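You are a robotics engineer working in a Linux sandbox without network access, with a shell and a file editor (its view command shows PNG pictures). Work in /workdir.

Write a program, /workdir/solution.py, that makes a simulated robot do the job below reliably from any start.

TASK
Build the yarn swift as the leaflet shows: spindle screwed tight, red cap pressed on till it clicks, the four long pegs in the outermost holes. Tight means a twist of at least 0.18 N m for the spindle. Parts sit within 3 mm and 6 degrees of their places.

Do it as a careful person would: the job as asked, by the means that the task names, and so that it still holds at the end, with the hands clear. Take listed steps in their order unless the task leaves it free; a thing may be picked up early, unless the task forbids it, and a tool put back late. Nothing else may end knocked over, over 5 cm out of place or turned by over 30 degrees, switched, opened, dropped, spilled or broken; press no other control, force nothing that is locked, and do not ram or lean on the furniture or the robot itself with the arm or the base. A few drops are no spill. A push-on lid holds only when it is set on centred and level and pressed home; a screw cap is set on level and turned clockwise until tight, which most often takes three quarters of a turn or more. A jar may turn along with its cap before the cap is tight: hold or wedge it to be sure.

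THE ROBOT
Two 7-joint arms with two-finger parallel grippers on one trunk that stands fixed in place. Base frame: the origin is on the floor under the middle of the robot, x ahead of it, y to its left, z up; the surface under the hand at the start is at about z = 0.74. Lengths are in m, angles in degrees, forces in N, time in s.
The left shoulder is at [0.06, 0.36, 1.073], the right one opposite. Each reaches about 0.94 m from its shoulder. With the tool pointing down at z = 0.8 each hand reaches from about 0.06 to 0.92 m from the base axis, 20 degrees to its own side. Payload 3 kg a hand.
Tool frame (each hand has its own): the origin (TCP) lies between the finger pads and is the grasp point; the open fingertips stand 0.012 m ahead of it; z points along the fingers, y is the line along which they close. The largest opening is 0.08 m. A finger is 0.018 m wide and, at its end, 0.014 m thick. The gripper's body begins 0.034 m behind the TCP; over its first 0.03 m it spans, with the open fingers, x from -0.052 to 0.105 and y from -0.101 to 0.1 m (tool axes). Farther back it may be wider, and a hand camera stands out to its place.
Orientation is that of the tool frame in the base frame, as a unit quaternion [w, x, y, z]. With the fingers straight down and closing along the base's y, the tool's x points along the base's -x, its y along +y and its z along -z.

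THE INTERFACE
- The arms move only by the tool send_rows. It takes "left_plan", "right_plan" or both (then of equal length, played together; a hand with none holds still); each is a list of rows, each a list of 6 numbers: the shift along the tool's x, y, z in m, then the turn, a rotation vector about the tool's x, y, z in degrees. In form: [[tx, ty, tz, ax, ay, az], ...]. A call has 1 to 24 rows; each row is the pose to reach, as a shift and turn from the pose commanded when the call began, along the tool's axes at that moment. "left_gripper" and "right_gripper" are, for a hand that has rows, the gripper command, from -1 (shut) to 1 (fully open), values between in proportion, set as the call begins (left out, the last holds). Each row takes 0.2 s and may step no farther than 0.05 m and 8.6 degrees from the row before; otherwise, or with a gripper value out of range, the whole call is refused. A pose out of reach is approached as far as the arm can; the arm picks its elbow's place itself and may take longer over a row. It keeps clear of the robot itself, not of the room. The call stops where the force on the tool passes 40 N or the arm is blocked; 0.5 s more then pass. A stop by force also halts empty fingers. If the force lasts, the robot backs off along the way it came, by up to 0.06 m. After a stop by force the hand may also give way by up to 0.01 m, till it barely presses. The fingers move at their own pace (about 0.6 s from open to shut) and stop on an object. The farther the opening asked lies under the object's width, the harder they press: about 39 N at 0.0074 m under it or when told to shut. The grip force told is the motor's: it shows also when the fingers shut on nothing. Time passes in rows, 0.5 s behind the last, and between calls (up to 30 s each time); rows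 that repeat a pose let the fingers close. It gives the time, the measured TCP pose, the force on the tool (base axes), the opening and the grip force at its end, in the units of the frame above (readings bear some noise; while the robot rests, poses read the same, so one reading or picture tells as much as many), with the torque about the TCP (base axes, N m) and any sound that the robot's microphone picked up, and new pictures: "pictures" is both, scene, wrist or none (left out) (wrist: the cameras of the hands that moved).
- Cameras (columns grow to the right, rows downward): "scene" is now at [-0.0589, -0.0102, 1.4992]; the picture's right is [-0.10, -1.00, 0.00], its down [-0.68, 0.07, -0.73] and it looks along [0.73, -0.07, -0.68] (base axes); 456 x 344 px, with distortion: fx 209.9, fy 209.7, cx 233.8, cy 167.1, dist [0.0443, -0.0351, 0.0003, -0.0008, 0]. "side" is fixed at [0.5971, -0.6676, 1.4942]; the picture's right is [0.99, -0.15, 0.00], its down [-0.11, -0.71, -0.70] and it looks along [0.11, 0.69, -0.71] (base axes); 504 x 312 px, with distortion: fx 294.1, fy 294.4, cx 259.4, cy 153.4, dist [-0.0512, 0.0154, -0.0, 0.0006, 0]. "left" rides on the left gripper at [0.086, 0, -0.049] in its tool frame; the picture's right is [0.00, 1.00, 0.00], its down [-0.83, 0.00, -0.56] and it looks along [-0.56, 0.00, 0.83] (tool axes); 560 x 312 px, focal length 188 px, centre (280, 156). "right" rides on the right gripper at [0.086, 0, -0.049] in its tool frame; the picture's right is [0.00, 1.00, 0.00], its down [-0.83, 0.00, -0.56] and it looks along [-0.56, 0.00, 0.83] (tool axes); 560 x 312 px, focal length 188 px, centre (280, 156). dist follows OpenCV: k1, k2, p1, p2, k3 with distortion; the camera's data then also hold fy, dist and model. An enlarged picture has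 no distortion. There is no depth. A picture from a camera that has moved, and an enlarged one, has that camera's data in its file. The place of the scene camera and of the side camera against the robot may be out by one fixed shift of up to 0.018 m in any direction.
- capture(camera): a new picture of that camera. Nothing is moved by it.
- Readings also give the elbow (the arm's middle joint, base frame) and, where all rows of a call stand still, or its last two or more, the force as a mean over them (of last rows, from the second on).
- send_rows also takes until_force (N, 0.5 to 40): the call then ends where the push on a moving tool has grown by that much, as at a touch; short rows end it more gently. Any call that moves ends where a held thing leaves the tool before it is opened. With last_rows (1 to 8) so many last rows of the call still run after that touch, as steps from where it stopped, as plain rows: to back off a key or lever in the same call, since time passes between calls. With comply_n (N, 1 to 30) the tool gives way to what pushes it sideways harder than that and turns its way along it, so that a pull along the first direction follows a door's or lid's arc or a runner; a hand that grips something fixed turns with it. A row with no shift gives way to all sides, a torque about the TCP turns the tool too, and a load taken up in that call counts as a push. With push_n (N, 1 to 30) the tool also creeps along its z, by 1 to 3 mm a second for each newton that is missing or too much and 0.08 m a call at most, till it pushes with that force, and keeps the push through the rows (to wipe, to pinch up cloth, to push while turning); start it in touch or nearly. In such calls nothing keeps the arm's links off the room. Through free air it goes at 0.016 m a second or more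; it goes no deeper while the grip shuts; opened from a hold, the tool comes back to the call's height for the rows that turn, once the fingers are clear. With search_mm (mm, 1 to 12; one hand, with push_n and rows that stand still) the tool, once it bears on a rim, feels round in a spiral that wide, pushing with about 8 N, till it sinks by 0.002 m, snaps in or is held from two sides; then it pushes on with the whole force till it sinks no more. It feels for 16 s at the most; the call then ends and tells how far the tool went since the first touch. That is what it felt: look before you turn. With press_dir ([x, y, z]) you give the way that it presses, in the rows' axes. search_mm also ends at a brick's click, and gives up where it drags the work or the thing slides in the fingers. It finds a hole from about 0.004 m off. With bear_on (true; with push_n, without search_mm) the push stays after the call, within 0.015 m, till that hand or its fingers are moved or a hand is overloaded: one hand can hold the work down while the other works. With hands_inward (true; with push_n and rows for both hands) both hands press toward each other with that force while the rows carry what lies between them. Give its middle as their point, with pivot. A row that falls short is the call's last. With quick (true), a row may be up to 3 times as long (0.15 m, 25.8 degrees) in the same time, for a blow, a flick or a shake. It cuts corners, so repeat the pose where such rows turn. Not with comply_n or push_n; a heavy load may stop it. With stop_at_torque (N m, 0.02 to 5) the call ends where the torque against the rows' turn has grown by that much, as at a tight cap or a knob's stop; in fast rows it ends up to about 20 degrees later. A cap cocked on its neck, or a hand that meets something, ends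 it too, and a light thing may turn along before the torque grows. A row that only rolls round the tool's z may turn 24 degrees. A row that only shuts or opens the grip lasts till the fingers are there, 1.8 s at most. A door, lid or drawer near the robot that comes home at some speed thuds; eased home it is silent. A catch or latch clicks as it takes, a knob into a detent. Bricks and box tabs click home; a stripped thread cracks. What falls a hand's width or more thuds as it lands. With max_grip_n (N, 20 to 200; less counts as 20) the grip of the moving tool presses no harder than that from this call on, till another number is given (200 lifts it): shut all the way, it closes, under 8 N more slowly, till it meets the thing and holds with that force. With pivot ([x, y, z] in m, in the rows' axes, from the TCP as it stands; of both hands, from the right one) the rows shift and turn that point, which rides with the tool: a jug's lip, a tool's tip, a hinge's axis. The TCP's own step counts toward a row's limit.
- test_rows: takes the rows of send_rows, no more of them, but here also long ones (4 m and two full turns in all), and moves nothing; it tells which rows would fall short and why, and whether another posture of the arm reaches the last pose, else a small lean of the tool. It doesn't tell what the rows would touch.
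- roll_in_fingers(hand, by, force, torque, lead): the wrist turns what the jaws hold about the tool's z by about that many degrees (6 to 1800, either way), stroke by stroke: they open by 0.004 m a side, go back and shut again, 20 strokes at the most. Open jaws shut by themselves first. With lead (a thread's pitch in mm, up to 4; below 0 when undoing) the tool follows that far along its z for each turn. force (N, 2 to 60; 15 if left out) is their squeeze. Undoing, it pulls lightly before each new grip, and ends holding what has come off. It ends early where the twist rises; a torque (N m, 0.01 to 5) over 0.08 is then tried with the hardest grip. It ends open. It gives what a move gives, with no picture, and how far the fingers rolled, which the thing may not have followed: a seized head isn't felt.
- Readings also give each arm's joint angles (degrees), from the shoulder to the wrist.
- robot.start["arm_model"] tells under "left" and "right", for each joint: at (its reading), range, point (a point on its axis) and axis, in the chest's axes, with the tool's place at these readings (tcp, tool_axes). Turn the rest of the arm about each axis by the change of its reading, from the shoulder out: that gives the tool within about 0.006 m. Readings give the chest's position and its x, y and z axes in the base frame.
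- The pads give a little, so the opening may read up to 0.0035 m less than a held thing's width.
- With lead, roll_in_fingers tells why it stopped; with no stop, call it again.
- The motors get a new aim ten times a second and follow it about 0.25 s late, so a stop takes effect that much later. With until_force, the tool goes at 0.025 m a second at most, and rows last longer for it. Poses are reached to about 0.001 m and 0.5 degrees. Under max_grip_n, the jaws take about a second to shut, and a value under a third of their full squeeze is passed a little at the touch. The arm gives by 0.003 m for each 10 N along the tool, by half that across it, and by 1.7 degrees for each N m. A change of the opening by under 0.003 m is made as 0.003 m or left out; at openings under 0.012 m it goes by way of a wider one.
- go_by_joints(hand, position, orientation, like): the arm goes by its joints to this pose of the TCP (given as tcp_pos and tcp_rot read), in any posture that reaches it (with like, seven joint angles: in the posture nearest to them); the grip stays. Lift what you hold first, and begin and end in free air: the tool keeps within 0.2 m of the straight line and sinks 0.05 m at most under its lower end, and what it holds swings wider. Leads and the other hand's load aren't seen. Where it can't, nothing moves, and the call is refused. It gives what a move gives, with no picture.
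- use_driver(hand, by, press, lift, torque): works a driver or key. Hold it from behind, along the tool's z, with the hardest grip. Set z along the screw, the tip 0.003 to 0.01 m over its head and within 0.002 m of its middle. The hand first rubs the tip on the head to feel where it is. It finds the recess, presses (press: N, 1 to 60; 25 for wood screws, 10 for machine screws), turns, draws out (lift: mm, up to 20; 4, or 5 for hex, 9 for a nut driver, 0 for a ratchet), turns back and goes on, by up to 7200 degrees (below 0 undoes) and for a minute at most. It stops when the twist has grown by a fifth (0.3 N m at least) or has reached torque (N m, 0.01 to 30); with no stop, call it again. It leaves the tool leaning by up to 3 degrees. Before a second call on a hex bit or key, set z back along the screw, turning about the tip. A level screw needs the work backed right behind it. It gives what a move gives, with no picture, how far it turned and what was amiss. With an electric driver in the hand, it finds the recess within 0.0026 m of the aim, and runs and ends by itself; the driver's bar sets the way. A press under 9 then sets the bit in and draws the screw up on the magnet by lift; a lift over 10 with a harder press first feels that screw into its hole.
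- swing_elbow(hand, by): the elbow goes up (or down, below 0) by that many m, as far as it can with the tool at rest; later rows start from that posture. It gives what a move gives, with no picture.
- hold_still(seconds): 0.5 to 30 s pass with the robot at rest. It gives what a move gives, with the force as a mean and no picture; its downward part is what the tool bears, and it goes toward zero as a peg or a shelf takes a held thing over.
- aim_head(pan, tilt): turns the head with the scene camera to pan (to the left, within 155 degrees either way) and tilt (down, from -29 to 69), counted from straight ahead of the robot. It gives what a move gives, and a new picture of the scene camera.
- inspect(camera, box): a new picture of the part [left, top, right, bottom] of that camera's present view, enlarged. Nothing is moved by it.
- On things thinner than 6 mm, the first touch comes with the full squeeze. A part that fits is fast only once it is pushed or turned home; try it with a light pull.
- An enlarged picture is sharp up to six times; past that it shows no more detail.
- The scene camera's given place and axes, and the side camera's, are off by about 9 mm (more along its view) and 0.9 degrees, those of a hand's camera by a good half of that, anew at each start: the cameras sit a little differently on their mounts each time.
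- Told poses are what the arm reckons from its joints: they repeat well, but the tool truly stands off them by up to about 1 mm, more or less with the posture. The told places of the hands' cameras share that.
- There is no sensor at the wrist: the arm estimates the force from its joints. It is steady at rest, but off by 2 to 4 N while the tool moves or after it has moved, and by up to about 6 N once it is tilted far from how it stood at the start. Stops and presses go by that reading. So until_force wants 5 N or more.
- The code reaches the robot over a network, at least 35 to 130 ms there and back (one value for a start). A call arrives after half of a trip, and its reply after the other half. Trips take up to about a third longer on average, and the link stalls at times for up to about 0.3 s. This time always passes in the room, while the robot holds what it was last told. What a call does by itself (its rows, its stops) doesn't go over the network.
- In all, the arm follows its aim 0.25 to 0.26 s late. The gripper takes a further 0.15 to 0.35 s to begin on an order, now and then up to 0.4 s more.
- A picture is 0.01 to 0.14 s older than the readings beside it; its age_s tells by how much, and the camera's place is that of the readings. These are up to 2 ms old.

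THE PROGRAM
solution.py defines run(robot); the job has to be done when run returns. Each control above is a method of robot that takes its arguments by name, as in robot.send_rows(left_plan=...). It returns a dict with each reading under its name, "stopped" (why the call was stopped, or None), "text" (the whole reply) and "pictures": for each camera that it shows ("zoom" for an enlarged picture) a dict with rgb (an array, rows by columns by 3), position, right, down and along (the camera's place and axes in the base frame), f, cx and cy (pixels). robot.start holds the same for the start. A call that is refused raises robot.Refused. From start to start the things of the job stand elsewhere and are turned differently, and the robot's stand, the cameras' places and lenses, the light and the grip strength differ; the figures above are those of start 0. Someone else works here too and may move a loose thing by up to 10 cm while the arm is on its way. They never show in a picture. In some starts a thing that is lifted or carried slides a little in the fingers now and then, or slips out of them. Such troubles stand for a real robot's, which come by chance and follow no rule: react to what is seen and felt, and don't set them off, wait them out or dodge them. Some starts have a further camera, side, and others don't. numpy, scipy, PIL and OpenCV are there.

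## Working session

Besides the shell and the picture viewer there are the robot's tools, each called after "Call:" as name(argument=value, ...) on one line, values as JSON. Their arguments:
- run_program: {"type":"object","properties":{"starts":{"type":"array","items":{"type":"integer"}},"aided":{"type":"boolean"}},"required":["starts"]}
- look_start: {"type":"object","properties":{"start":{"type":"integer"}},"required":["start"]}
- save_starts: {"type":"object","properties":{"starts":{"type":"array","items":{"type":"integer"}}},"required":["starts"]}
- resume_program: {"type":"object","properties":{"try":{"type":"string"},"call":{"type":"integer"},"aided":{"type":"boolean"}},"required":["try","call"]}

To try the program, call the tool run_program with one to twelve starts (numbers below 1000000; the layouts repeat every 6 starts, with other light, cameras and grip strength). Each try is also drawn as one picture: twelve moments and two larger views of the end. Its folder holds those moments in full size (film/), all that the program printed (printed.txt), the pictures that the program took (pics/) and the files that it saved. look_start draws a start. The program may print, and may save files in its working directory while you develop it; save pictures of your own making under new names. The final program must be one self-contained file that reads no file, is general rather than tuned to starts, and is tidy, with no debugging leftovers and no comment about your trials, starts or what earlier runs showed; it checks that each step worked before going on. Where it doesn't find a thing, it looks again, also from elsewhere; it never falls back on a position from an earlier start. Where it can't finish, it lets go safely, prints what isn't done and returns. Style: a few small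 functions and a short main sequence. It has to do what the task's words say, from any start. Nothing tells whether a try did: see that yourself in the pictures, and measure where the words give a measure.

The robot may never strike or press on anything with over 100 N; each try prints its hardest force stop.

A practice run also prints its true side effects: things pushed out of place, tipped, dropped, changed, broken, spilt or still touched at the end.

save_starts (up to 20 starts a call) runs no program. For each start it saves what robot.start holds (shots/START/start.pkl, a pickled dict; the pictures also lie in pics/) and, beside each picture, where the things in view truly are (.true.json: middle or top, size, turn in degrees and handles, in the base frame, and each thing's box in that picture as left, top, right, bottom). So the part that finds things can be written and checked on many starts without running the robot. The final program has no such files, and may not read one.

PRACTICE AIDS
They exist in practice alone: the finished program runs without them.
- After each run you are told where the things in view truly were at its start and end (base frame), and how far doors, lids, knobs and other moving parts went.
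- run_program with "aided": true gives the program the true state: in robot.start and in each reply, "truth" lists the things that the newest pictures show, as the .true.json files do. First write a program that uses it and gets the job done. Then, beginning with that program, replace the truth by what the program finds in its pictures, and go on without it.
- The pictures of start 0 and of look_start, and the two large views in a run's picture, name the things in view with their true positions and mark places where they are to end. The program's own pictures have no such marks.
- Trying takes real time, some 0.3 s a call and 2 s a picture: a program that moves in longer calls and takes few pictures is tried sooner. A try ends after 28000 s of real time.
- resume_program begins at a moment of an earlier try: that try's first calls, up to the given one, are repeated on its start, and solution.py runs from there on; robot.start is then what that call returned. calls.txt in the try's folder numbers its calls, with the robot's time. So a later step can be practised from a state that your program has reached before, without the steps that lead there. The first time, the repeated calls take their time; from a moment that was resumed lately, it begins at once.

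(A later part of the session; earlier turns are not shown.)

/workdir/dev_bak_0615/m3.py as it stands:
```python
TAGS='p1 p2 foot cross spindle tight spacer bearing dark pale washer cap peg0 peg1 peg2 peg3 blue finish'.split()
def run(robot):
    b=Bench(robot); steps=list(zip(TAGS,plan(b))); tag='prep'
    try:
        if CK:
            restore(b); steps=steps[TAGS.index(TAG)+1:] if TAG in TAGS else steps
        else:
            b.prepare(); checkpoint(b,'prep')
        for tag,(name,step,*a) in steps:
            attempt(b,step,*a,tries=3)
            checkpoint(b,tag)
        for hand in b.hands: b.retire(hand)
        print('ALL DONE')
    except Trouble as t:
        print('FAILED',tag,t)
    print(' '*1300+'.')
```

```bash
cd /workdir; ls runs/075_start55/pics | grep png | awk -F_ '$1>=600 && $1<=730' | tr '\n' ' '; cat dev/mont.py; cat dev/m8.py; cat dev/mk.sh; cat dev/dbg.py; cat dev/m3.py
```

```text
613_zoom.png 616_right.png 617_left.png 618_zoom.png 619_zoom.png 620_zoom.png 621_zoom.png 625_right.png 626_zoom.png 630_left.png 631_zoom.png 632_zoom.png 633_zoom.png 634_zoom.png 635_zoom.png 636_zoom.png 637_zoom.png 638_zoom.png 639_zoom.png 640_zoom.png 642_zoom.png 644_left.png 645_zoom.png 646_zoom.png 647_zoom.png 648_zoom.png 649_zoom.png 650_zoom.png 651_zoom.png 652_zoom.png 653_zoom.png 654_zoom.png 655_zoom.png 657_left.png 658_zoom.png 659_zoom.png 660_zoom.png 661_zoom.png 662_zoom.png 663_zoom.png 664_zoom.png 665_zoom.png 666_zoom.png 667_zoom.png 668_zoom.png 673_zoom.png 679_zoom.png 683_right.png 684_left.png 685_zoom.png 686_zoom.png 687_zoom.png 688_zoom.png 689_zoom.png 690_zoom.png 691_zoom.png 692_zoom.png 693_zoom.png 694_zoom.png 697_right.png 698_zoom.png 701_left.png 702_zoom.png 703_zoom.png 704_zoom.png 705_zoom.png 706_zoom.png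 707_zoom.png 708_zoom.png 709_zoom.png 710_zoom.png 711_zoom.png 712_zoom.png 714_left.png 715_zoom.png 716_zoom.png 717_zoom.png 718_zoom.png 722_zoom.png 729_right.png 730_left.png import sys, cv2, numpy as np, glob, os
def mont(files, out, cols=3, rot=False, label=True, scale=1):
    ims=[]
    for f in files:
        i=cv2.imread(f)
        if rot: i=cv2.rotate(i,cv2.ROTATE_180)
        if scale!=1: i=cv2.resize(i,None,fx=scale,fy=scale,interpolation=cv2.INTER_AREA if scale<1 else cv2.INTER_CUBIC)
        if label: cv2.putText(i,os.path.basename(f)[:-4],(3,13),0,0.45,(0,255,255),1)
        ims.append(i)
    h=max(i.shape[0] for i in ims); w=max(i.shape[1] for i in ims)
    ims=[cv2.copyMakeBorder(i,0,h-i.shape[0],0,w-i.shape[1],0) for i in ims]
    while len(ims)%cols: ims.append(np.zeros_like(ims[0]))
    cv2.imwrite(out,np.vstack([np.hstack(ims[i:i+cols]) for i in range(0,len(ims),cols)]))
if __name__=='__main__':
    a=sys.argv[1:]; rot='-r' in a
    sc=[float(x[2:]) for x in a if x.startswith('-s')]
    a=[x for x in a if not x.startswith('-')]
    mont(a[2:],a[0],int(a[1]),rot,scale=sc[0] if sc else 1)
TAGS='p1 p2 foot cross spindle tight spacer bearing dark pale washer cap pegs blue cap2 finish'.split()
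def run(robot):
    DBG['keep']=1
    b=Bench(robot); b.edge=0.534
    for t,z,yaw in ((b.foot,0,-97),(b.cross,0,-7),(b.spindle,2,0),(b.spacer,36,0),(b.bearing,46,0),(b.dark,51,-52),(b.pale,51,38)):
        t.pose=t.seat=flat(0.682,-0.02,TABLE+z*MM,yaw); t.built=True; t.tray=None
    b.board.pose=flat(0.806,-0.323,TABLE,-96); b.holder.pose=flat(0.705,0.311,TABLE,-1)
    for t in b.things:
        if t.tray: t.pose=t.tray.pose*t.slot
    for tag,step in list(zip(TAGS,plan(b)))[10:11]:
        if not attempt(b,*step,tries=5):
            print('FAILED',tag); break
        checkpoint(b,tag)
    else: print('ALL DONE')
#!/bin/bash
# usage: mk.sh main.py [run tag] -> debug build
cd /workdir; cat dev/a_head.py dev/b_vision.py dev/c_kit.py dev/d_hand.py dev/e_bench.py dev/f_steps.py dev/g_main.py dev/dbg.py $1 > solution.py
if [ -n "$2" ]; then f=$(ls runs/$2*/ck_$3.pkl | head -1); echo "TAG='$3'; CK='$(base64 -w0 $f)'" >> solution.py; python -c "import pickle;print('$f',pickle.load(open('$f','rb'))['calls'])"; else echo "CK=None" >> solution.py; fi
python -m py_compile solution.py


np.set_printoptions(precision=4, suppress=True, linewidth=170)
import os, pickle
DBG = dict(n=0, robot=None, t=0)
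def draw(pic, outline, pose, scale=2, col=(0,255,0), im=None):
    if im is None: im=cv2.resize(np.ascontiguousarray(pic.rgb[:,:,::-1]).astype(np.uint8),None,fx=scale,fy=scale,interpolation=cv2.INTER_CUBIC)
    for u in pic.trace(outline,pose)[1]:
        cv2.circle(im,tuple(np.round(((u+.5)*scale-.5)*8).astype(int).tolist()),int(4*scale)+2,col,-1,cv2.LINE_AA,3)
    return im
def show(P): return '(%.4f %.4f %.4f yaw %.2f lean %.2f)'%(*P.p,P.yaw,P.lean)
TRUE={'dark arm':'dark swift arm','pale arm':'pale swift arm','red cap':'spindle cap'}
def true_of(name,p):
    name=name.replace('held ',''); name=TRUE.get(name,name)
    if name.startswith('skein'): name='skein peg'
    c=[t for t in DBG.get('truth',[]) if t['name']==name]
    if not c: return ''
    t=min(c,key=lambda t:norm(vec(*t['centre'])-p))
    return 'true %s bot %.3f yaw %s tilt %s'%(t['centre'][:2],t['foot_top_z'][0],t['yaw'],t['tilt'])
def log_fit(pic, outline, pose, q, name, *more, prior=None):
    DBG['n']+=1
    print('  fit %d %s q=%.2f %s %s'%(DBG['n'],name,q,show(pose),true_of(name,pose.p)),*more)
    im=draw(pic,outline,pose,1); cv2.putText(im,"%s %.2f"%(name,q),(63,13),0,0.45,(0,255,255),1)
    cv2.imwrite('fit%03d.jpg'%DBG['n'],im)
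    if q<0.7 or more or DBG.get('keep'): keep(pic,'fit%03d'%DBG['n'],prior or pose)
def keep(pic,name,pose):
    P=lambda p:(p.p,p.R)
    pickle.dump(dict(png=cv2.imencode('.png',pic.rgb.astype(np.uint8))[1],f=pic.f,c=pic.centre+.5,tcp=P(pic.tcp),mount=P(pic.tcp.inverse()*pic.camera),screens=[(P(a),b,c) for a,b,c in pic.screens],pose=P(pose),truth=DBG.get('truth')),open(name+'.pkl','wb'))
def unkeep(f):
    d=pickle.load(open(f,'rb'))
    return Picture(dict(rgb=cv2.imdecode(d['png'],1),f=d['f'],cx=d['c'][0],cy=d['c'][1]),Pose(*d['tcp']),Pose(*d['mount']),[(Pose(*a),b,c) for a,b,c in d['screens']]),Pose(*d['pose']),d['truth']
_call=Hand.call
STD=('time','left_','right_','chest','head pan','stops so far')
def _logged(self,control,**a):
    r=_call(self,control,**a)
    if 'truth' in r and r.get('pictures'):
        T=r['truth']; DBG['truth']=T['things'] if isinstance(T,dict) else T
    DBG['calls']=DBG.get('calls',0)+1
    if control not in ('inspect','capture','test_rows'):
        open('joints.txt','a').write('%d %s %s %s %.0f\n'%(DBG['calls'],self.name[0],self.reading[self.name+'_joint angles'],self.pose.p,self.side(self.pose)))
        extra=[l for l in r['text'].split('\n') if not l.startswith(STD) and 'joints allow' not in l]
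        opts={k:v for k,v in a.items() if not k.endswith('_plan') and not k.endswith('_gripper')}
        extra=[l.replace('the force on the tool changed by as much as was asked','touch').split('; the commanded')[0] for l in extra]; opts.pop('press_dir',0)
        key=str(extra)[:30]; same=key==DBG.get('last') and 'reach' in key; DBG['last']=key if extra else DBG.get('last')
        if (extra and not same) or DBG.get('v'): st(self,'%s %s'%(opts,extra))
    return r
Hand.call=_logged
def st(h,tag=''):
    print('   #%d t=%.0f %s p=%s F=%s T=%s op=%.4f %s'%(DBG['calls'],h.reading['time'],h.name[0],h.pose.p,h.force,h.reading[h.name+'_ft_torque'],h.opening,tag))
import base64
def checkpoint(b,tag):
    P=lambda p: None if p is None else (p.p,p.R)
    S=dict(calls=DBG['calls'],edge=b.edge,surveys=b.surveys,sounds=b.sounds,
        things=[(P(t.pose),t.tray is not None,t.built) for t in b.things],more=[(P(t.seat),t.astray) for t in b.things],
        origins=[P(h.origin) for h in b.hands],
        hands=[(P(h.mount),P(h.grasp),b.things.index(h.load) if h.load else None) for h in b.hands])
    pickle.dump(S,open('ck_%s.pkl'%tag,'wb')); print('CHECKPOINT',tag,DBG['calls'])
def restore(b):
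    S=pickle.loads(base64.b64decode(CK)); P=lambda p: None if p is None else Pose(*p)
    DBG['calls']=S['calls']; b.edge,b.surveys=S['edge'],S['surveys']; b.sounds+=S.get('sounds',[])
    for t,(p,tray,built) in zip(b.things,S['things']):
        t.pose,t.built=P(p),built
        if not tray: t.tray=None
    for t,(p,a) in zip(b.things,S.get('more',[])): t.seat,t.astray=P(p),a
    for h,(m,g,l) in zip(b.hands,S['hands']):
        h.mount,h.grasp,h.load=P(m),P(g),None if l is None else b.things[l]; h.calibrated=True
    for h,o in zip(b.hands,S.get('origins',[])): h.origin=P(o)
TAGS='p1 p2 foot cross spindle tight spacer bearing dark pale washer cap pegs blue cap2 finish'.split()
def run(robot):
    DBG['keep']=1
    b=Bench(robot); steps=list(zip(TAGS,plan(b)))
    if CK:
        restore(b); steps=steps[TAGS.index(TAG)+1:] if TAG in TAGS else steps
    for tag,step in steps:
        if not attempt(b,*step):
            print('FAILED',tag); break
        checkpoint(b,tag)
    else:
        for hand in b.hands: b.retire(hand)
        print('ALL DONE')
    print(' '*2100+'.')
```

```bash
cd /workdir; awk 'NR>=535 && NR<=576' runs/075_start55/calls.txt | cut -c1-170 | tr '\n' ';'; echo; ls runs/075_start55/pics | grep png | awk -F_ '$1>=560 && $1<=616' | tr '\n' ' '; cd runs/075_start55/pics; python /workdir/dev/mont.py /workdir/pics/a.png 3 $(ls | grep png | awk -F_ '$1>=590 && $1<=619')
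```

```text
535 940.0 s send_rows;536 941.0 s send_rows;537 942.0 s send_rows;538 942.9 s send_rows;539 943.9 s send_rows;540 944.9 s send_rows;541 945.8 s send_rows;542 946.8 s send_rows;543 947.8 s send_rows;544 948.8 s send_rows;545 949.7 s send_rows;546 950.7 s send_rows;547 951.7 s send_rows;548 952.6 s send_rows;549 953.6 s send_rows;550 954.6 s send_rows;551 955.5 s send_rows;552 956.5 s send_rows;553 957.5 s send_rows;554 958.5 s send_rows;555 960.8 s send_rows;556 962.6 s send_rows;557 964.2 s send_rows;558 964.2 s inspect;559 970.2 s send_rows;560 975.6 s send_rows;561 975.6 s capture;562 975.7 s capture;563 976.3 s inspect;564 978.7 s inspect;565 979.1 s inspect;566 979.6 s inspect;567 982.1 s go_by_joints;568 986.0 s send_rows;569 988.8 s send_rows;570 988.8 s capture;571 989.4 s inspect;572 992.8 s go_by_joints;573 997.5 s send_rows;574 1001.7 s send_rows;575 1001.8 s capture;576 1002.2 s inspect;
565_zoom.png 566_zoom.png 569_zoom.png 570_zoom.png 571_zoom.png 613_zoom.png 616_right.png 
```

View /workdir/pics/a.png

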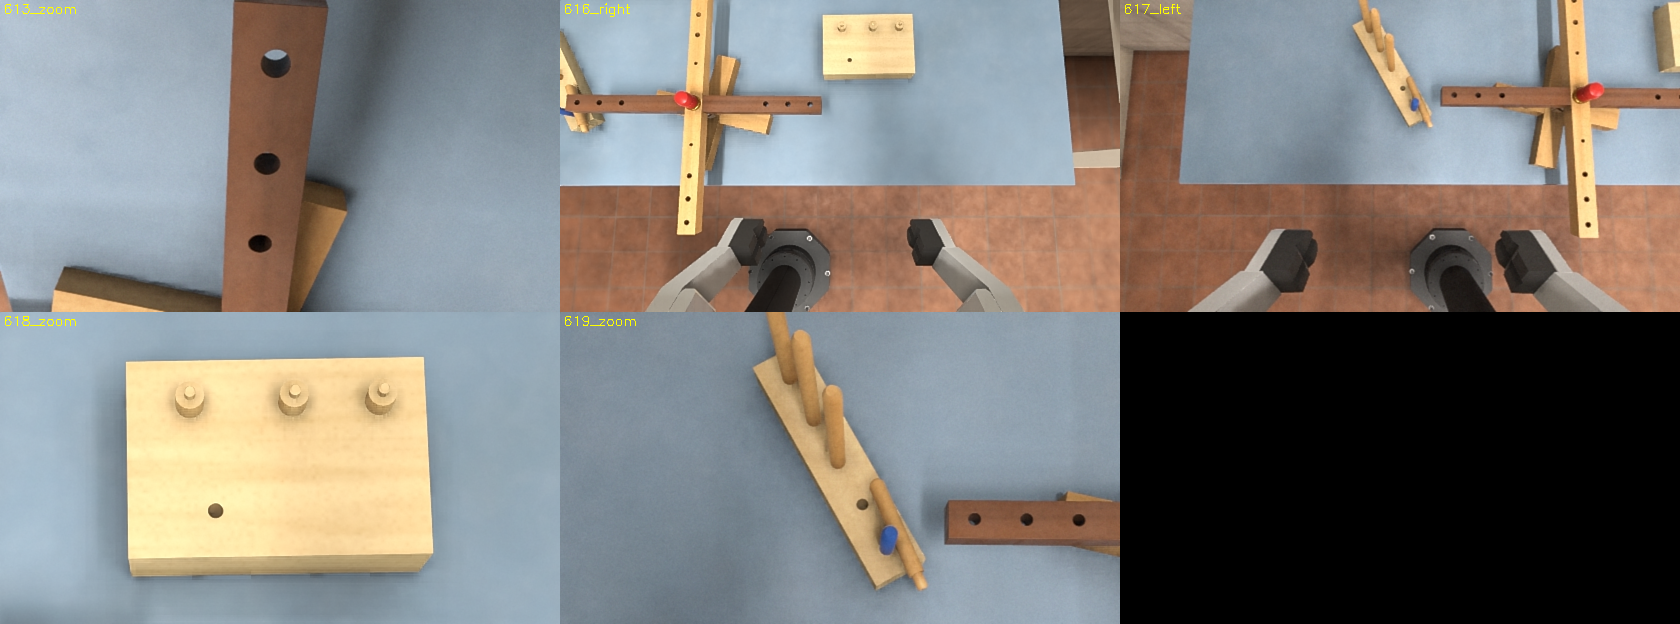

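```bash
cd /workdir; awk 'NR>=495 && NR<=535' runs/075_start55/calls.txt | cut -c1-170 | tr '\n' ';'; echo; ls runs/075_start55/pics | grep png | awk -F_ '$1>=530 && $1<=616' | tr '\n' ' '; cd runs/075_start55/pics; python /workdir/dev/mont.py /workdir/pics/a.png 3 $(ls | grep png | awk -F_ '$1>=550 && $1<=612')
```

```text
495 882.0 s send_rows;496 885.4 s send_rows;497 886.8 s send_rows;498 886.8 s inspect;499 889.1 s send_rows;500 890.2 s send_rows;501 891.8 s send_rows;502 896.0 s send_rows;503 897.4 s send_rows;504 897.4 s inspect;505 900.2 s send_rows;506 902.4 s send_rows;507 904.4 s send_rows;508 908.1 s send_rows;509 912.7 s send_rows;510 913.9 s send_rows;511 914.0 s inspect;512 914.1 s inspect;513 917.9 s send_rows;514 919.8 s send_rows;515 919.9 s inspect;516 920.0 s inspect;517 922.3 s inspect;518 923.5 s send_rows;519 924.5 s send_rows;520 925.5 s send_rows;521 926.5 s send_rows;522 927.4 s send_rows;523 928.4 s send_rows;524 929.4 s send_rows;525 930.3 s send_rows;526 931.3 s send_rows;527 932.3 s send_rows;528 933.2 s send_rows;529 934.2 s send_rows;530 935.2 s send_rows;531 936.1 s send_rows;532 937.1 s send_rows;533 938.1 s send_rows;534 939.1 s send_rows;535 940.0 s send_rows;
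540_zoom.png 547_zoom.png 551_zoom.png 557_zoom.png 565_zoom.png 566_zoom.png 569_zoom.png 570_zoom.png 571_zoom.png 613_zoom.png 616_right.png 
```

View /workdir/pics/a.png

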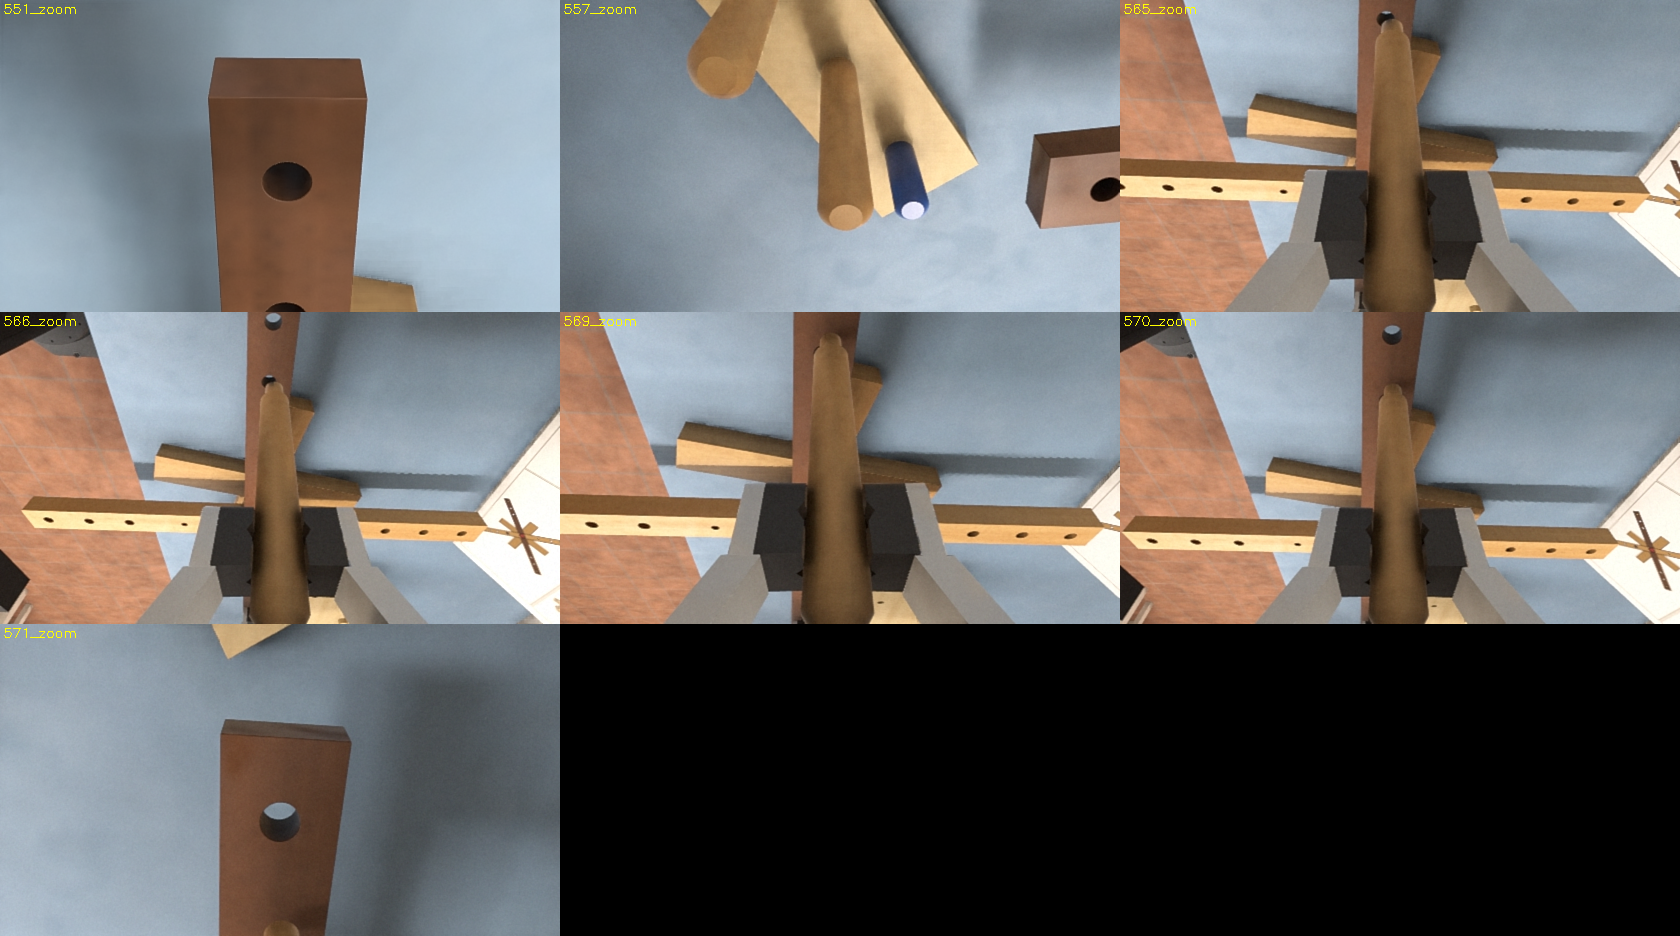

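```bash
cd /workdir; dev/mk.sh dev/m3.py; cat dev/s.sh
```

```text
#!/bin/bash
# s.sh RUN : one line of events per start
for d in /workdir/runs/$1_*; do echo "== $(basename $d): $(grep -vE '^ +(fit|#|stroke|push|eased|feet|calib|cap [0-9])|^[ .]*$' $d/printed.txt | awk '/^CHECKPOINT/{last=$2"@"$3; next}{printf "[%s] %s; ",last,$0}' | cut -c1-${W:-700})"; done
```

Call:
run_program(starts=[55], aided=true)

```text
start 55: the program ran to its end; ended at 1555 s after 922 calls; force stops 0; side effects: none; picture: runs/076_start55/film.png
truly, at the start (base frame, m): swift foot middle [0.769, -0.037, 0.75], turned -95.0 degrees; cross foot middle [0.809, 0.166, 0.75], turned -3.0 degrees; spacer ring middle [0.865, -0.287, 0.777], turned -89.0 degrees; bearing washer middle [0.866, -0.352, 0.774], turned -89.0 degrees; top washer middle [0.867, -0.407, 0.774], turned -89.0 degrees; dark swift arm middle [0.681, -0.121, 0.748], turned -96.0 degrees; pale swift arm middle [0.571, -0.049, 0.748], turned -89.0 degrees; skein peg middle [0.721, 0.277, 0.798], turned -61.0 degrees; skein peg middle [0.76, 0.299, 0.798], turned -61.0 degrees; skein peg middle [0.8, 0.321, 0.798], turned -61.0 degrees; skein peg middle [0.839, 0.343, 0.798], turned -61.0 degrees; yarn end peg middle [0.682, 0.255, 0.773], turned -61.0 degrees; spindle middle [0.795, -0.303, 0.786], turned -89.0 degrees; spindle cap middle [0.797, -0.383, 0.776], turned -89.0 degrees; peg holder middle [0.76, 0.299, 0.75], turned -61.0 degrees; parts board middle [0.831, -0.342, 0.758], turned -89.0 degrees
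truly, at the end (base frame, m): swift foot middle [0.684, -0.019, 0.75], turned -103.0 degrees; cross foot middle [0.684, -0.019, 0.75], turned -13.0 degrees; spacer ring middle [0.684, -0.02, 0.781], turned -83.0 degrees; bearing washer middle [0.684, -0.02, 0.788], turned 8.0 degrees; top washer middle [0.684, -0.02, 0.809], turned 60.0 degrees; dark swift arm middle [0.684, -0.02, 0.799], turned 90.0 degrees; pale swift arm middle [0.684, -0.02, 0.799], turned -180.0 degrees; skein peg middle [0.684, -0.23, 0.845], turned -143.0 degrees; skein peg middle [0.474, -0.02, 0.845], turned 120.0 degrees; skein peg middle [0.693, 0.251, 0.789], turned -36.0 degrees; skein peg middle [0.839, 0.343, 0.798], turned -61.0 degrees; yarn end peg middle [0.681, 0.255, 0.773], turned -61.0 degrees; spindle middle [0.684, -0.019, 0.782], turned -115.0 degrees; spindle cap middle [0.684, -0.019, 0.825], turned -82.0 degrees; parts board middle [0.831, -0.342, 0.758], turned -89.0 degrees; peg holder middle [0.76, 0.299, 0.75], turned -61.0 degrees
 -0.15 lean 0.13) true [0.76, 0.299] bot 0.740 yaw -61.0 tilt 0 ['0.35']
  fit 182 dark arm q=0.76 (0.6840 -0.0199 0.7910 yaw -89.80 lean 1.14) true [0.684, -0.02] bot 0.791 yaw 90.0 tilt 0 find
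  fit 183 skein peg 1 q=0.92 (0.6845 -0.2307 0.7945 yaw -35.04 lean 1.06) true [0.684, -0.23] bot 0.793 yaw -143.0 tilt 1
skein pegs: no way to grip the skein peg 3
CHECKPOINT trouble922 922
FAILED pegs
                                                                                                                                                                                                                                                                                                                                                                                                                                                                                                                                                                                                                                                                                                                                                                                                                                                                                                                                                                                                                                                                                                                                                                                                                                                                                                                                                                                                                                                                                                                                                                                                                                                                                                                                                                                                                                                                                                                                                                                                                                                                                                                                                                                    .
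```

```bash
cd /workdir; awk '/CHECKPOINT cap /{f=1} f' runs/076_start55/printed.txt | cut -c1-230 | head -90
```

```text
CHECKPOINT cap 457
  fit 62 dark arm q=0.94 (0.6847 -0.0185 0.7908 yaw 121.99 lean 0.15) true [0.685, -0.019] bot 0.791 yaw -58.0 tilt 0
  fit 63 dark arm q=0.95 (0.6849 -0.0181 0.7909 yaw 90.12 lean 0.08) true [0.685, -0.019] bot 0.791 yaw -90.0 tilt 0
  fit 64 hole in the dark arm q=0.81 (0.6839 -0.2286 0.7907 yaw 90.02 lean 0.78) 
  fit 65 skein peg 1 q=0.85 (0.7211 0.2766 0.7457 yaw 28.71 lean 0.06) true [0.721, 0.277] bot 0.746 yaw -61.0 tilt 0
  fit 66 held skein peg 1 q=0.66 (0.6878 0.1665 0.8402 yaw 129.99 lean 1.55) true [0.688, 0.165] bot 0.837 yaw 40.0 tilt 0
  fit 67 held skein peg 1 q=0.54 (0.6872 0.1650 0.8168 yaw 129.97 lean 0.28) true [0.687, 0.164] bot 0.813 yaw 40.0 tilt 2
  fit 68 hole in the dark arm q=0.80 (0.6860 0.1906 0.7907 yaw 89.57 lean 0.52) 
   push 20:0 17:3 16:7 16:12 15:17 15:22 15:27 11:24 7:22 6:24 2:22 1:24 -0:27
  fit 69 skein peg 1 q=0.19 (0.6836 0.1845 0.7921 yaw 130.04 lean 3.20) true [0.683, 0.192] bot 0.803 yaw 37.0 tilt 2
skein pegs: the skein peg 1 is not seen where it should be
CHECKPOINT trouble537 537
  fit 70 parts board q=0.99 (0.8319 -0.3426 0.7404 yaw -88.77 lean 0.27) true [0.831, -0.342] bot 0.740 yaw -89.0 tilt 0 ['0.99']
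  fit 71 peg holder q=0.82 (0.7605 0.2991 0.7406 yaw 29.20 lean 0.67) true [0.76, 0.299] bot 0.740 yaw -61.0 tilt 0 ['0.82']
  fit 72 peg holder q=0.82 (0.7605 0.2990 0.7405 yaw 29.20 lean 0.63) true [0.76, 0.299] bot 0.740 yaw -61.0 tilt 0 ['0.82']
  fit 73 peg holder q=0.43 (0.8230 -0.0090 0.7431 yaw 0.40 lean 1.14) true [0.76, 0.299] bot 0.740 yaw -61.0 tilt 0 ['0.43']
  fit 74 peg holder q=0.45 (0.8232 -0.0292 0.7392 yaw 0.85 lean 0.30) true [0.76, 0.299] bot 0.740 yaw -61.0 tilt 0 ['0.45']
  fit 75 peg holder q=0.38 (0.8974 0.7416 0.7431 yaw -0.04 lean 0.31) true [0.76, 0.299] bot 0.740 yaw -61.0 tilt 0 ['0.38']
  fit 76 dark arm q=0.76 (0.6853 -0.0199 0.7911 yaw 90.68 lean 0.47) true [0.685, -0.019] bot 0.790 yaw -90.0 tilt 0 find
  fit 77 skein peg 1 q=0.25 (0.7386 0.2664 0.7463 yaw 44.30 lean 1.02) true [0.76, 0.299] bot 0.746 yaw -61.0 tilt 0 find
  fit 78 skein peg 1 q=0.94 (0.6834 0.1907 0.8053 yaw 135.83 lean 1.58) true [0.683, 0.192] bot 0.803 yaw 37.0 tilt 2 find
  fit 79 hole in the dark arm q=0.82 (0.6868 -0.2291 0.7913 yaw 90.86 lean 0.76) 
  fit 80 skein peg 1 q=0.79 (0.6829 0.1900 0.8051 yaw 141.36 lean 1.76) true [0.683, 0.192] bot 0.803 yaw 37.0 tilt 2
   push 13:0 11:2 11:7 10:8 9:11 6:9 4:10 1:10 -0:13 -1:16 -1:20
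  fit 81 skein peg 1 q=0.85 (0.6803 0.1906 0.7922 yaw 141.35 lean 1.19) true [0.681, 0.19] bot 0.792 yaw 38.0 tilt 1
  fit 82 dark arm q=0.68 (0.6853 -0.0200 0.7908 yaw 91.33 lean 0.48) true [0.685, -0.019] bot 0.790 yaw -89.0 tilt 0
  fit 83 dark arm q=0.95 (0.6852 -0.0187 0.7907 yaw -179.16 lean 0.03) true [0.684, -0.02] bot 0.791 yaw 0.0 tilt 0
  fit 84 hole in the pale arm q=0.96 (0.6839 -0.2296 0.7912 yaw -89.87 lean 0.44) 
  fit 85 skein peg 2 q=0.86 (0.7599 0.2986 0.7458 yaw 27.83 lean 0.10) true [0.76, 0.299] bot 0.746 yaw -61.0 tilt 0
  fit 86 held skein peg 2 q=0.24 (0.6845 0.1637 0.8366 yaw 120.17 lean 1.49) true [0.684, 0.164] bot 0.821 yaw 30.0 tilt 1
  fit 87 held skein peg 2 q=0.43 (0.6848 0.1669 0.8284 yaw 120.24 lean 4.51) true [0.684, 0.164] bot 0.821 yaw 30.0 tilt 1 wide
  fit 88 held skein peg 2 q=0.88 (0.6846 0.1630 0.8211 yaw 120.22 lean 0.64) true [0.684, 0.164] bot 0.821 yaw 30.0 tilt 1 wide
  fit 89 held skein peg 2 q=0.89 (0.6833 0.1640 0.8184 yaw 119.73 lean 0.18) true [0.684, 0.165] bot 0.819 yaw 29.0 tilt 0
  fit 90 hole in the pale arm q=0.91 (0.6850 0.1900 0.7914 yaw -90.26 lean 0.38) 
   push 19:0 17:1 14:1 12:3 10:5 9:7 7:11 5:12 2:12 1:12 -1:12 -3:12 -5:13 -7:16
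  fit 91 skein peg 2 q=0.88 (0.6834 0.1894 0.7923 yaw 120.00 lean 0.41) true [0.684, 0.191] bot 0.793 yaw 30.0 tilt 0
  fit 92 pale arm q=0.95 (0.6846 -0.0195 0.7913 yaw -89.59 lean 0.15) true [0.684, -0.019] bot 0.790 yaw 90.0 tilt 0
  fit 93 pale arm q=0.94 (0.6844 -0.0186 0.7914 yaw 0.51 lean 0.01) true [0.684, -0.019] bot 0.791 yaw -180.0 tilt 0
  fit 94 skein peg 1 q=0.96 (0.6824 -0.2298 0.7941 yaw -39.46 lean 0.66) true [0.682, -0.229] bot 0.792 yaw -144.0 tilt 1
  fit 95 skein peg 3 q=0.90 (0.7997 0.3205 0.7458 yaw 27.24 lean 0.09) true [0.8, 0.321] bot 0.746 yaw -61.0 tilt 0
  fit 96 held skein peg 3 q=0.39 (0.6860 0.1656 0.8346 yaw 119.68 lean 0.37) true [0.686, 0.165] bot 0.837 yaw 32.0 tilt 0
  fit 97 held skein peg 3 q=0.63 (0.6860 0.1662 0.8358 yaw 119.69 lean 0.69) true [0.686, 0.165] bot 0.837 yaw 32.0 tilt 0 wide
  fit 98 held skein peg 3 q=0.58 (0.6874 0.1626 0.8207 yaw 120.18 lean 0.71) true [0.687, 0.162] bot 0.818 yaw 32.0 tilt 1
  fit 99 held skein peg 3 q=0.69 (0.6873 0.1625 0.8207 yaw 120.17 lean 0.47) true [0.687, 0.162] bot 0.818 yaw 32.0 tilt 1 wide
  fit 100 hole in the dark arm q=0.80 (0.6857 0.1899 0.7909 yaw -90.59 lean 0.55) 
   push 18:0 16:3 15:6 14:10 13:14 13:19 12:22 9:22 8:25 1:20 0:21 -1:23
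  fit 101 skein peg 3 q=0.08 (0.6841 0.1875 0.7933 yaw 120.00 lean 0.55) true [0.693, 0.251] bot 0.756 yaw -36.0 tilt 118
skein pegs: the skein peg 3 is not seen where it should be
CHECKPOINT trouble753 753
  fit 102 parts board q=0.99 (0.8322 -0.3427 0.7405 yaw -88.87 lean 0.33) true [0.831, -0.342] bot 0.740 yaw -89.0 tilt 0 ['0.99']
  fit 103 peg holder q=0.87 (0.7607 0.2993 0.7406 yaw 29.24 lean 0.42) true [0.76, 0.299] bot 0.740 yaw -61.0 tilt 0 ['0.87']
  fit 104 peg holder q=0.87 (0.7609 0.2992 0.7404 yaw 29.26 lean 0.62) true [0.76, 0.299] bot 0.740 yaw -61.0 tilt 0 ['0.87']
  fit 105 peg holder q=0.39 (0.8001 -0.0240 0.7393 yaw 179.88 lean 0.16) true [0.76, 0.299] bot 0.740 yaw -61.0 tilt 0 ['0.39']
  fit 106 dark arm q=0.76 (0.6843 -0.0206 0.7908 yaw -89.91 lean 0.41) true [0.684, -0.02] bot 0.791 yaw 90.0 tilt 0 find
  fit 107 skein peg 3 q=0.22 (0.7946 0.2974 0.7461 yaw 18.35 lean 0.85) true [0.839, 0.343] bot 0.746 yaw -61.0 tilt 0 find
  fit 108 skein peg 3 q=0.33 (0.6641 0.2244 0.8041 yaw 119.20 lean 0.34) true [0.693, 0.251] bot 0.756 yaw -36.0 tilt 118 find
  fit 109 skein peg 3 q=0.34 (0.6738 0.2139 0.7382 yaw 113.84 lean 0.94) true [0.693, 0.251] bot 0.756 yaw -36.0 tilt 118 find
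  fit 110 skein peg 3 q=0.25 (0.7037 0.0902 0.8056 yaw 9.22 lean 0.56) true [0.693, 0.251] bot 0.756 yaw -36.0 tilt 118 find
  fit 111 skein peg 3 q=0.37 (0.7118 -0.0074 0.8144 yaw 2.47 lean 94.04) true [0.684, -0.23] bot 0.793 yaw -143.0 tilt 1 find
  fit 112 skein peg 3 q=0.37 (0.5732 -0.0055 0.7708 yaw 14.70 lean 65.65) true [0.474, -0.02] bot 0.793 yaw 120.0 tilt 0 find
  fit 113 skein peg 3 q=0.13 (0.6405 -0.0430 0.7472 yaw 179.62 lean 89.66) true [0.474, -0.02] bot 0.793 yaw 120.0 tilt 0 find
  fit 114 skein peg 3 q=0.42 (0.8688 0.3624 0.7399 yaw 5.02 lean 0.10) true [0.839, 0.343] bot 0.746 yaw -61.0 tilt 0 find
  fit 115 skein peg 3 q=0.36 (0.8685 0.3622 0.7400 yaw 54.55 lean 0.06) true [0.839, 0.343] bot 0.746 yaw -61.0 tilt 0 find
  fit 116 skein peg 3 q=0.34 (0.6755 -0.1016 0.7413 yaw 78.54 lean 1.50) true [0.684, -0.23] bot 0.793 yaw -143.0 tilt 1 find
  fit 117 skein peg 3 q=0.17 (0.9717 0.3973 0.7470 yaw 10.75 lean 90.04) true [0.839, 0.343] bot 0.746 yaw -61.0 tilt 0 find
  fit 118 skein peg 3 q=0.15 (0.7992 0.3214 0.7595 yaw 27.73 lean 0.94) true [0.839, 0.343] bot 0.746 yaw -61.0 tilt 0 find
  fit 119 skein peg 3 q=0.10 (0.6854 0.2134 0.8054 yaw 113.62 lean 0.54) true [0.693, 0.251] bot 0.756 yaw -36.0 tilt 118 find
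  fit 120 skein peg 3 q=0.19 (0.6841 0.2085 0.7396 yaw 109.49 lean 0.42) true [0.693, 0.251] bot 0.756 yaw -36.0 tilt 118 find
  fit 121 skein peg 3 q=0.24 (0.6741 0.1934 0.7399 yaw 2.46 lean 0.59) true [0.693, 0.251] bot 0.756 yaw -36.0 tilt 118 find
  fit 122 skein peg 3 q=0.29 (0.6873 0.2416 0.7600 yaw -15.99 lean 0.29) true [0.693, 0.251] bot 0.756 yaw -36.0 tilt 118 find
  fit 123 skein peg 3 q=0.31 (0.7199 0.1113 0.7596 yaw -5.60 lean 0.73) true [0.693, 0.251] bot 0.756 yaw -36.0 tilt 118 find
  fit 124 skein peg 3 q=0.49 (0.6775 -0.0109 0.8121 yaw 7.13 lean 1.43) true [0.474, -0.02] bot 0.793 yaw 120.0 tilt 0 find
  fit 125 skein peg 3 q=0.46 (0.6812 -0.0091 0.7676 yaw 2.17 lean 90.37) true [0.474, -0.02] bot 0.793 yaw 120.0 tilt 0 find
  fit 126 skein peg 3 q=0.19 (0.9762 0.7227 0.7474 yaw -0.82 lean 90.93) true [0.839, 0.343] bot 0.746 yaw -61.0 tilt 0 find
  fit 127 skein peg 3 q=0.36 (0.8653 0.7161 0.7467 yaw -90.35 lean 90.90) true [0.839, 0.343] bot 0.746 yaw -61.0 tilt 0 find
  fit 128 skein peg 3 q=0.05 (0.9573 0.6929 0.7469 yaw -78.73 lean 90.03) true [0.839, 0.343] bot 0.746 yaw -61.0 tilt 0 find
  fit 129 skein peg 3 q=0.13 (0.8006 0.3200 0.7598 yaw 31.71 lean 1.36) true [0.839, 0.343] bot 0.746 yaw -61.0 tilt 0 find
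  fit 130 skein peg 3 q=0.27 (0.6748 0.2095 0.8059 yaw 113.41 lean 0.19) true [0.693, 0.251] bot 0.756 yaw -36.0 tilt 118 find
  fit 131 skein peg 3 q=0.30 (0.6758 0.2097 0.8058 yaw 128.23 lean 0.49) true [0.693, 0.251] bot 0.756 yaw -36.0 tilt 118 find
  fit 132 skein peg 3 q=0.13 (0.7735 0.0868 0.7789 yaw 165.48 lean 66.23) true [0.693, 0.251] bot 0.756 yaw -36.0 tilt 118 find
  fit 133 skein peg 3 q=0.50 (0.7033 -0.0030 0.8296 yaw 11.49 lean 114.51) true [0.684, -0.23] bot 0.793 yaw -143.0 tilt 1 find
  fit 134 skein peg 3 q=0.44 (0.6626 0.0210 0.8129 yaw 8.85 lean 114.14) true [0.474, -0.02] bot 0.793 yaw 120.0 tilt 0 find
  fit 135 skein peg 3 q=0.42 (0.6514 -0.0390 0.8149 yaw 179.84 lean 89.60) true [0.474, -0.02] bot 0.793 yaw 120.0 tilt 0 find
  fit 136 skein peg 3 q=0.17 (0.8273 0.3584 0.7708 yaw 173.12 lean 102.76) true [0.839, 0.343] bot 0.746 yaw -61.0 tilt 0 find
  fit 137 skein peg 3 q=0.36 (0.8136 -0.0192 0.8074 yaw 48.81 lean 2.54) true [0.684, -0.23] bot 0.793 yaw -143.0 tilt 1 find
  fit 138 skein peg 3 q=0.00 (0.8591 -0.0423 0.7400 yaw -14.97 lean 0.01) true [0.684, -0.23] bot 0.793 yaw -143.0 tilt 1 find
  fit 139 skein peg 3 q=0.05 (0.7519 -0.3499 0.7713 yaw -179.33 lean 90.38) true [0.684, -0.23] bot 0.793 yaw -143.0 tilt 1 find
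  fit 140 skein peg 1 q=0.91 (0.6843 -0.2304 0.7947 yaw -38.50 lean 1.06) true [0.684, -0.23] bot 0.793 yaw -143.0 tilt 1
  fit 141 skein peg 3 q=0.09 (0.7955 0.3091 0.7462 yaw 29.26 lean 1.19) true [0.839, 0.343] bot 0.746 yaw -61.0 tilt 0
skein pegs: the skein peg 3 is not seen where it should be
```

```bash
cd /workdir/runs/076_start55; python /workdir/dev/mont.py /workdir/pics/a.png 3 fit066.jpg fit067.jpg fit068.jpg fit097.jpg fit098.jpg fit089.jpg; cat /workdir/dev/off.py; cd /workdir; grep -h "^   push" runs/06[0-3]*/printed.txt | cut -c1-110 | awk 'NR%3==0' | head -50
```

```text
import json,pickle,glob,sys
src=''.join(open('/workdir/dev/%s.py'%n).read() for n in 'a_head b_vision c_kit d_hand e_bench f_steps g_main dbg'.split())
exec(src)
np.set_printoptions(precision=4, suppress=True, linewidth=170)
class R: pass
def bench(start):
    r=R(); r.start=pickle.load(open('/workdir/shots/%d/start.pkl'%start,'rb'))
    b=Bench(r); T={}
    for f in sum([glob.glob('/workdir/shots/%d/pics/*.true.json'%k) for k in range(start%6,20,6)],[]):
        j=json.load(open(f)); j=j['things'] if isinstance(j,dict) else j
        for t in j: T[(t['name'],tuple(t['centre']))]=t
    def get(n): return [t for t in T.values() if t['name']==n]
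    def P(t,dy=0): return flat(*t['centre'][:2],TABLE,t['yaw']+dy)
    for th,n in ((b.foot,'swift foot'),(b.cross,'cross foot'),(b.dark,'dark swift arm'),(b.pale,'pale swift arm'),(b.board,'parts board')):
        th.pose=P(get(n)[0])
    bl=get('yarn end peg')[0]; b.holder.pose=P(bl,90)*Pose((0.09,0,0))
    for t in b.things:
        if t.tray: t.pose=t.tray.pose*t.slot
    b.edge=0.534
    return b
   push 18:0 17:1 14:0 12:-0 10:4 9:5 7:7 4:7 2:8 -1:7 -2:10 -2:13 -3:17
   push 19:0 16:0 14:2 12:3 10:6 8:6 6:8 4:9 2:10 -1:10 -2:13 -2:14 -3:21
   push 19:0 17:0 14:0 12:1 10:2 8:4 6:7 4:6 2:7 -1:6 -2:9 -3:14 -3:16
   push 18:0 17:0 13:-0 11:-1 10:5 8:6 6:10 4:8 1:9 -1:10 -2:9 -3:14 -4:18
   push 19:0 17:-2 15:-2 13:-3 12:2 12:4 11:8 10:11 7:10 5:12 2:10 0:12 -0:14 -1:18
   push 19:0 17:-1 14:-1 12:1 10:4 10:8 8:12 6:12 4:14 1:10 -1:12 -2:13 -3:16
   push 19:0 16:-0 14:-1 12:3 10:5 9:8 7:10 5:11 3:11 0:10 -1:12 -1:16 -2:21
   push 18:0 16:-1 14:-2 12:-0 10:3 8:4 6:6 3:2 -0:4 -2:6 -3:8 -3:12 -3:14 -4:20
   push 19:0 16:0 14:2 13:4 11:5 9:6 6:7 4:6 1:6 1:9 -0:13 -0:18
   push 19:0 16:0 13:1 11:3 10:6 9:7 8:9 6:9 3:10 1:10 -1:9 -2:13 -2:18
   push 19:0 17:0 14:0 12:-0 10:2 9:6 7:6 5:8 2:8 0:7 -2:7 -3:8 -4:12 -5:18
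   push 19:0 16:1 14:2 12:4 10:6 9:8 8:12 6:12 3:12 1:11 -1:13 -2:17
   push 19:0 16:-1 14:0 12:-0 10:3 8:3 6:4 3:2 2:2 -1:3 -2:5 -3:10 -3:15 -3:20
   push 19:0 16:0 14:1 11:2 10:6 9:6 7:9 6:11 4:12 2:11 -1:11 -3:14 -3:17
   push 19:0 17:1 15:-0 12:-0 10:3 9:5 8:8 7:11 4:12 3:12 0:12 -2:12 -2:15 -3:19
   push 19:0 17:-1 14:-0 12:2 11:4 10:4 7:5 5:5 3:5 -0:6 -0:10 -1:14 -1:17
   push 20:0 17:2 14:2 12:2 10:5 10:8 7:10 5:10 3:10 1:9 -1:10 -2:13 -3:17
   push 20:0 16:2 14:2 12:4 11:7 10:9 8:12 6:12 4:12 1:12 -0:15 -1:19
   push 19:0 16:1 14:0 11:-1 9:2 8:3 5:3 3:4 1:4 -2:4 -3:9 -4:13 -4:16 -5:21
   push 19:0 17:-0 13:-0 11:0 10:2 9:4 7:7 6:8 4:9 1:9 -1:9 -3:12 -3:16 -3:21
   push 19:0 17:1 14:2 12:3 11:6 9:7 8:7 5:7 3:7 -0:7 -0:12 -0:14 -1:20
   push 20:0 17:0 14:1 12:3 10:5 8:6 7:7 5:7 2:9 -0:8 -1:11 -3:15 -3:19
   push 19:0 16:-1 13:-0 11:1 10:3 8:4 7:6 4:6 2:6 -1:7 -2:9 -3:12 -3:16 -3:22
   push 19:0 16:0 14:0 12:2 10:5 8:7 7:9 4:8 2:9 -0:8 -2:10 -3:14 -3:18
   push 18:0 16:-1 14:-1 11:0 9:2 8:3 6:4 4:5 1:4 -1:3 -3:5 -4:10 -4:15 -4:20
   push 19:0 16:0 14:1 12:3 10:4 9:4 7:6 4:5 1:5 -0:6 -0:9 -1:14 -1:17
   push 19:0 16:2 13:2 12:2 10:5 8:7 7:7 4:7 1:7 -1:7 -3:10 -3:15 -4:18
   push 20:0 17:0 15:-0 13:2 11:4 10:6 9:8 6:9 3:9 1:10 -1:11 -2:16 -2:21
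   push 19:0 16:0 13:0 12:2 10:4 8:6 7:7 4:6 2:6 -1:7 -2:9 -3:14 -3:18
   push 20:0 17:-0 14:-0 12:-1 10:2 9:4 7:7 5:8 4:9 1:9 -2:9 -3:11 -3:15 -4:20
   push 18:0 16:0 14:1 12:2 12:6 11:8 10:10 8:11 6:12 3:12 1:12 0:16 -0:20
```

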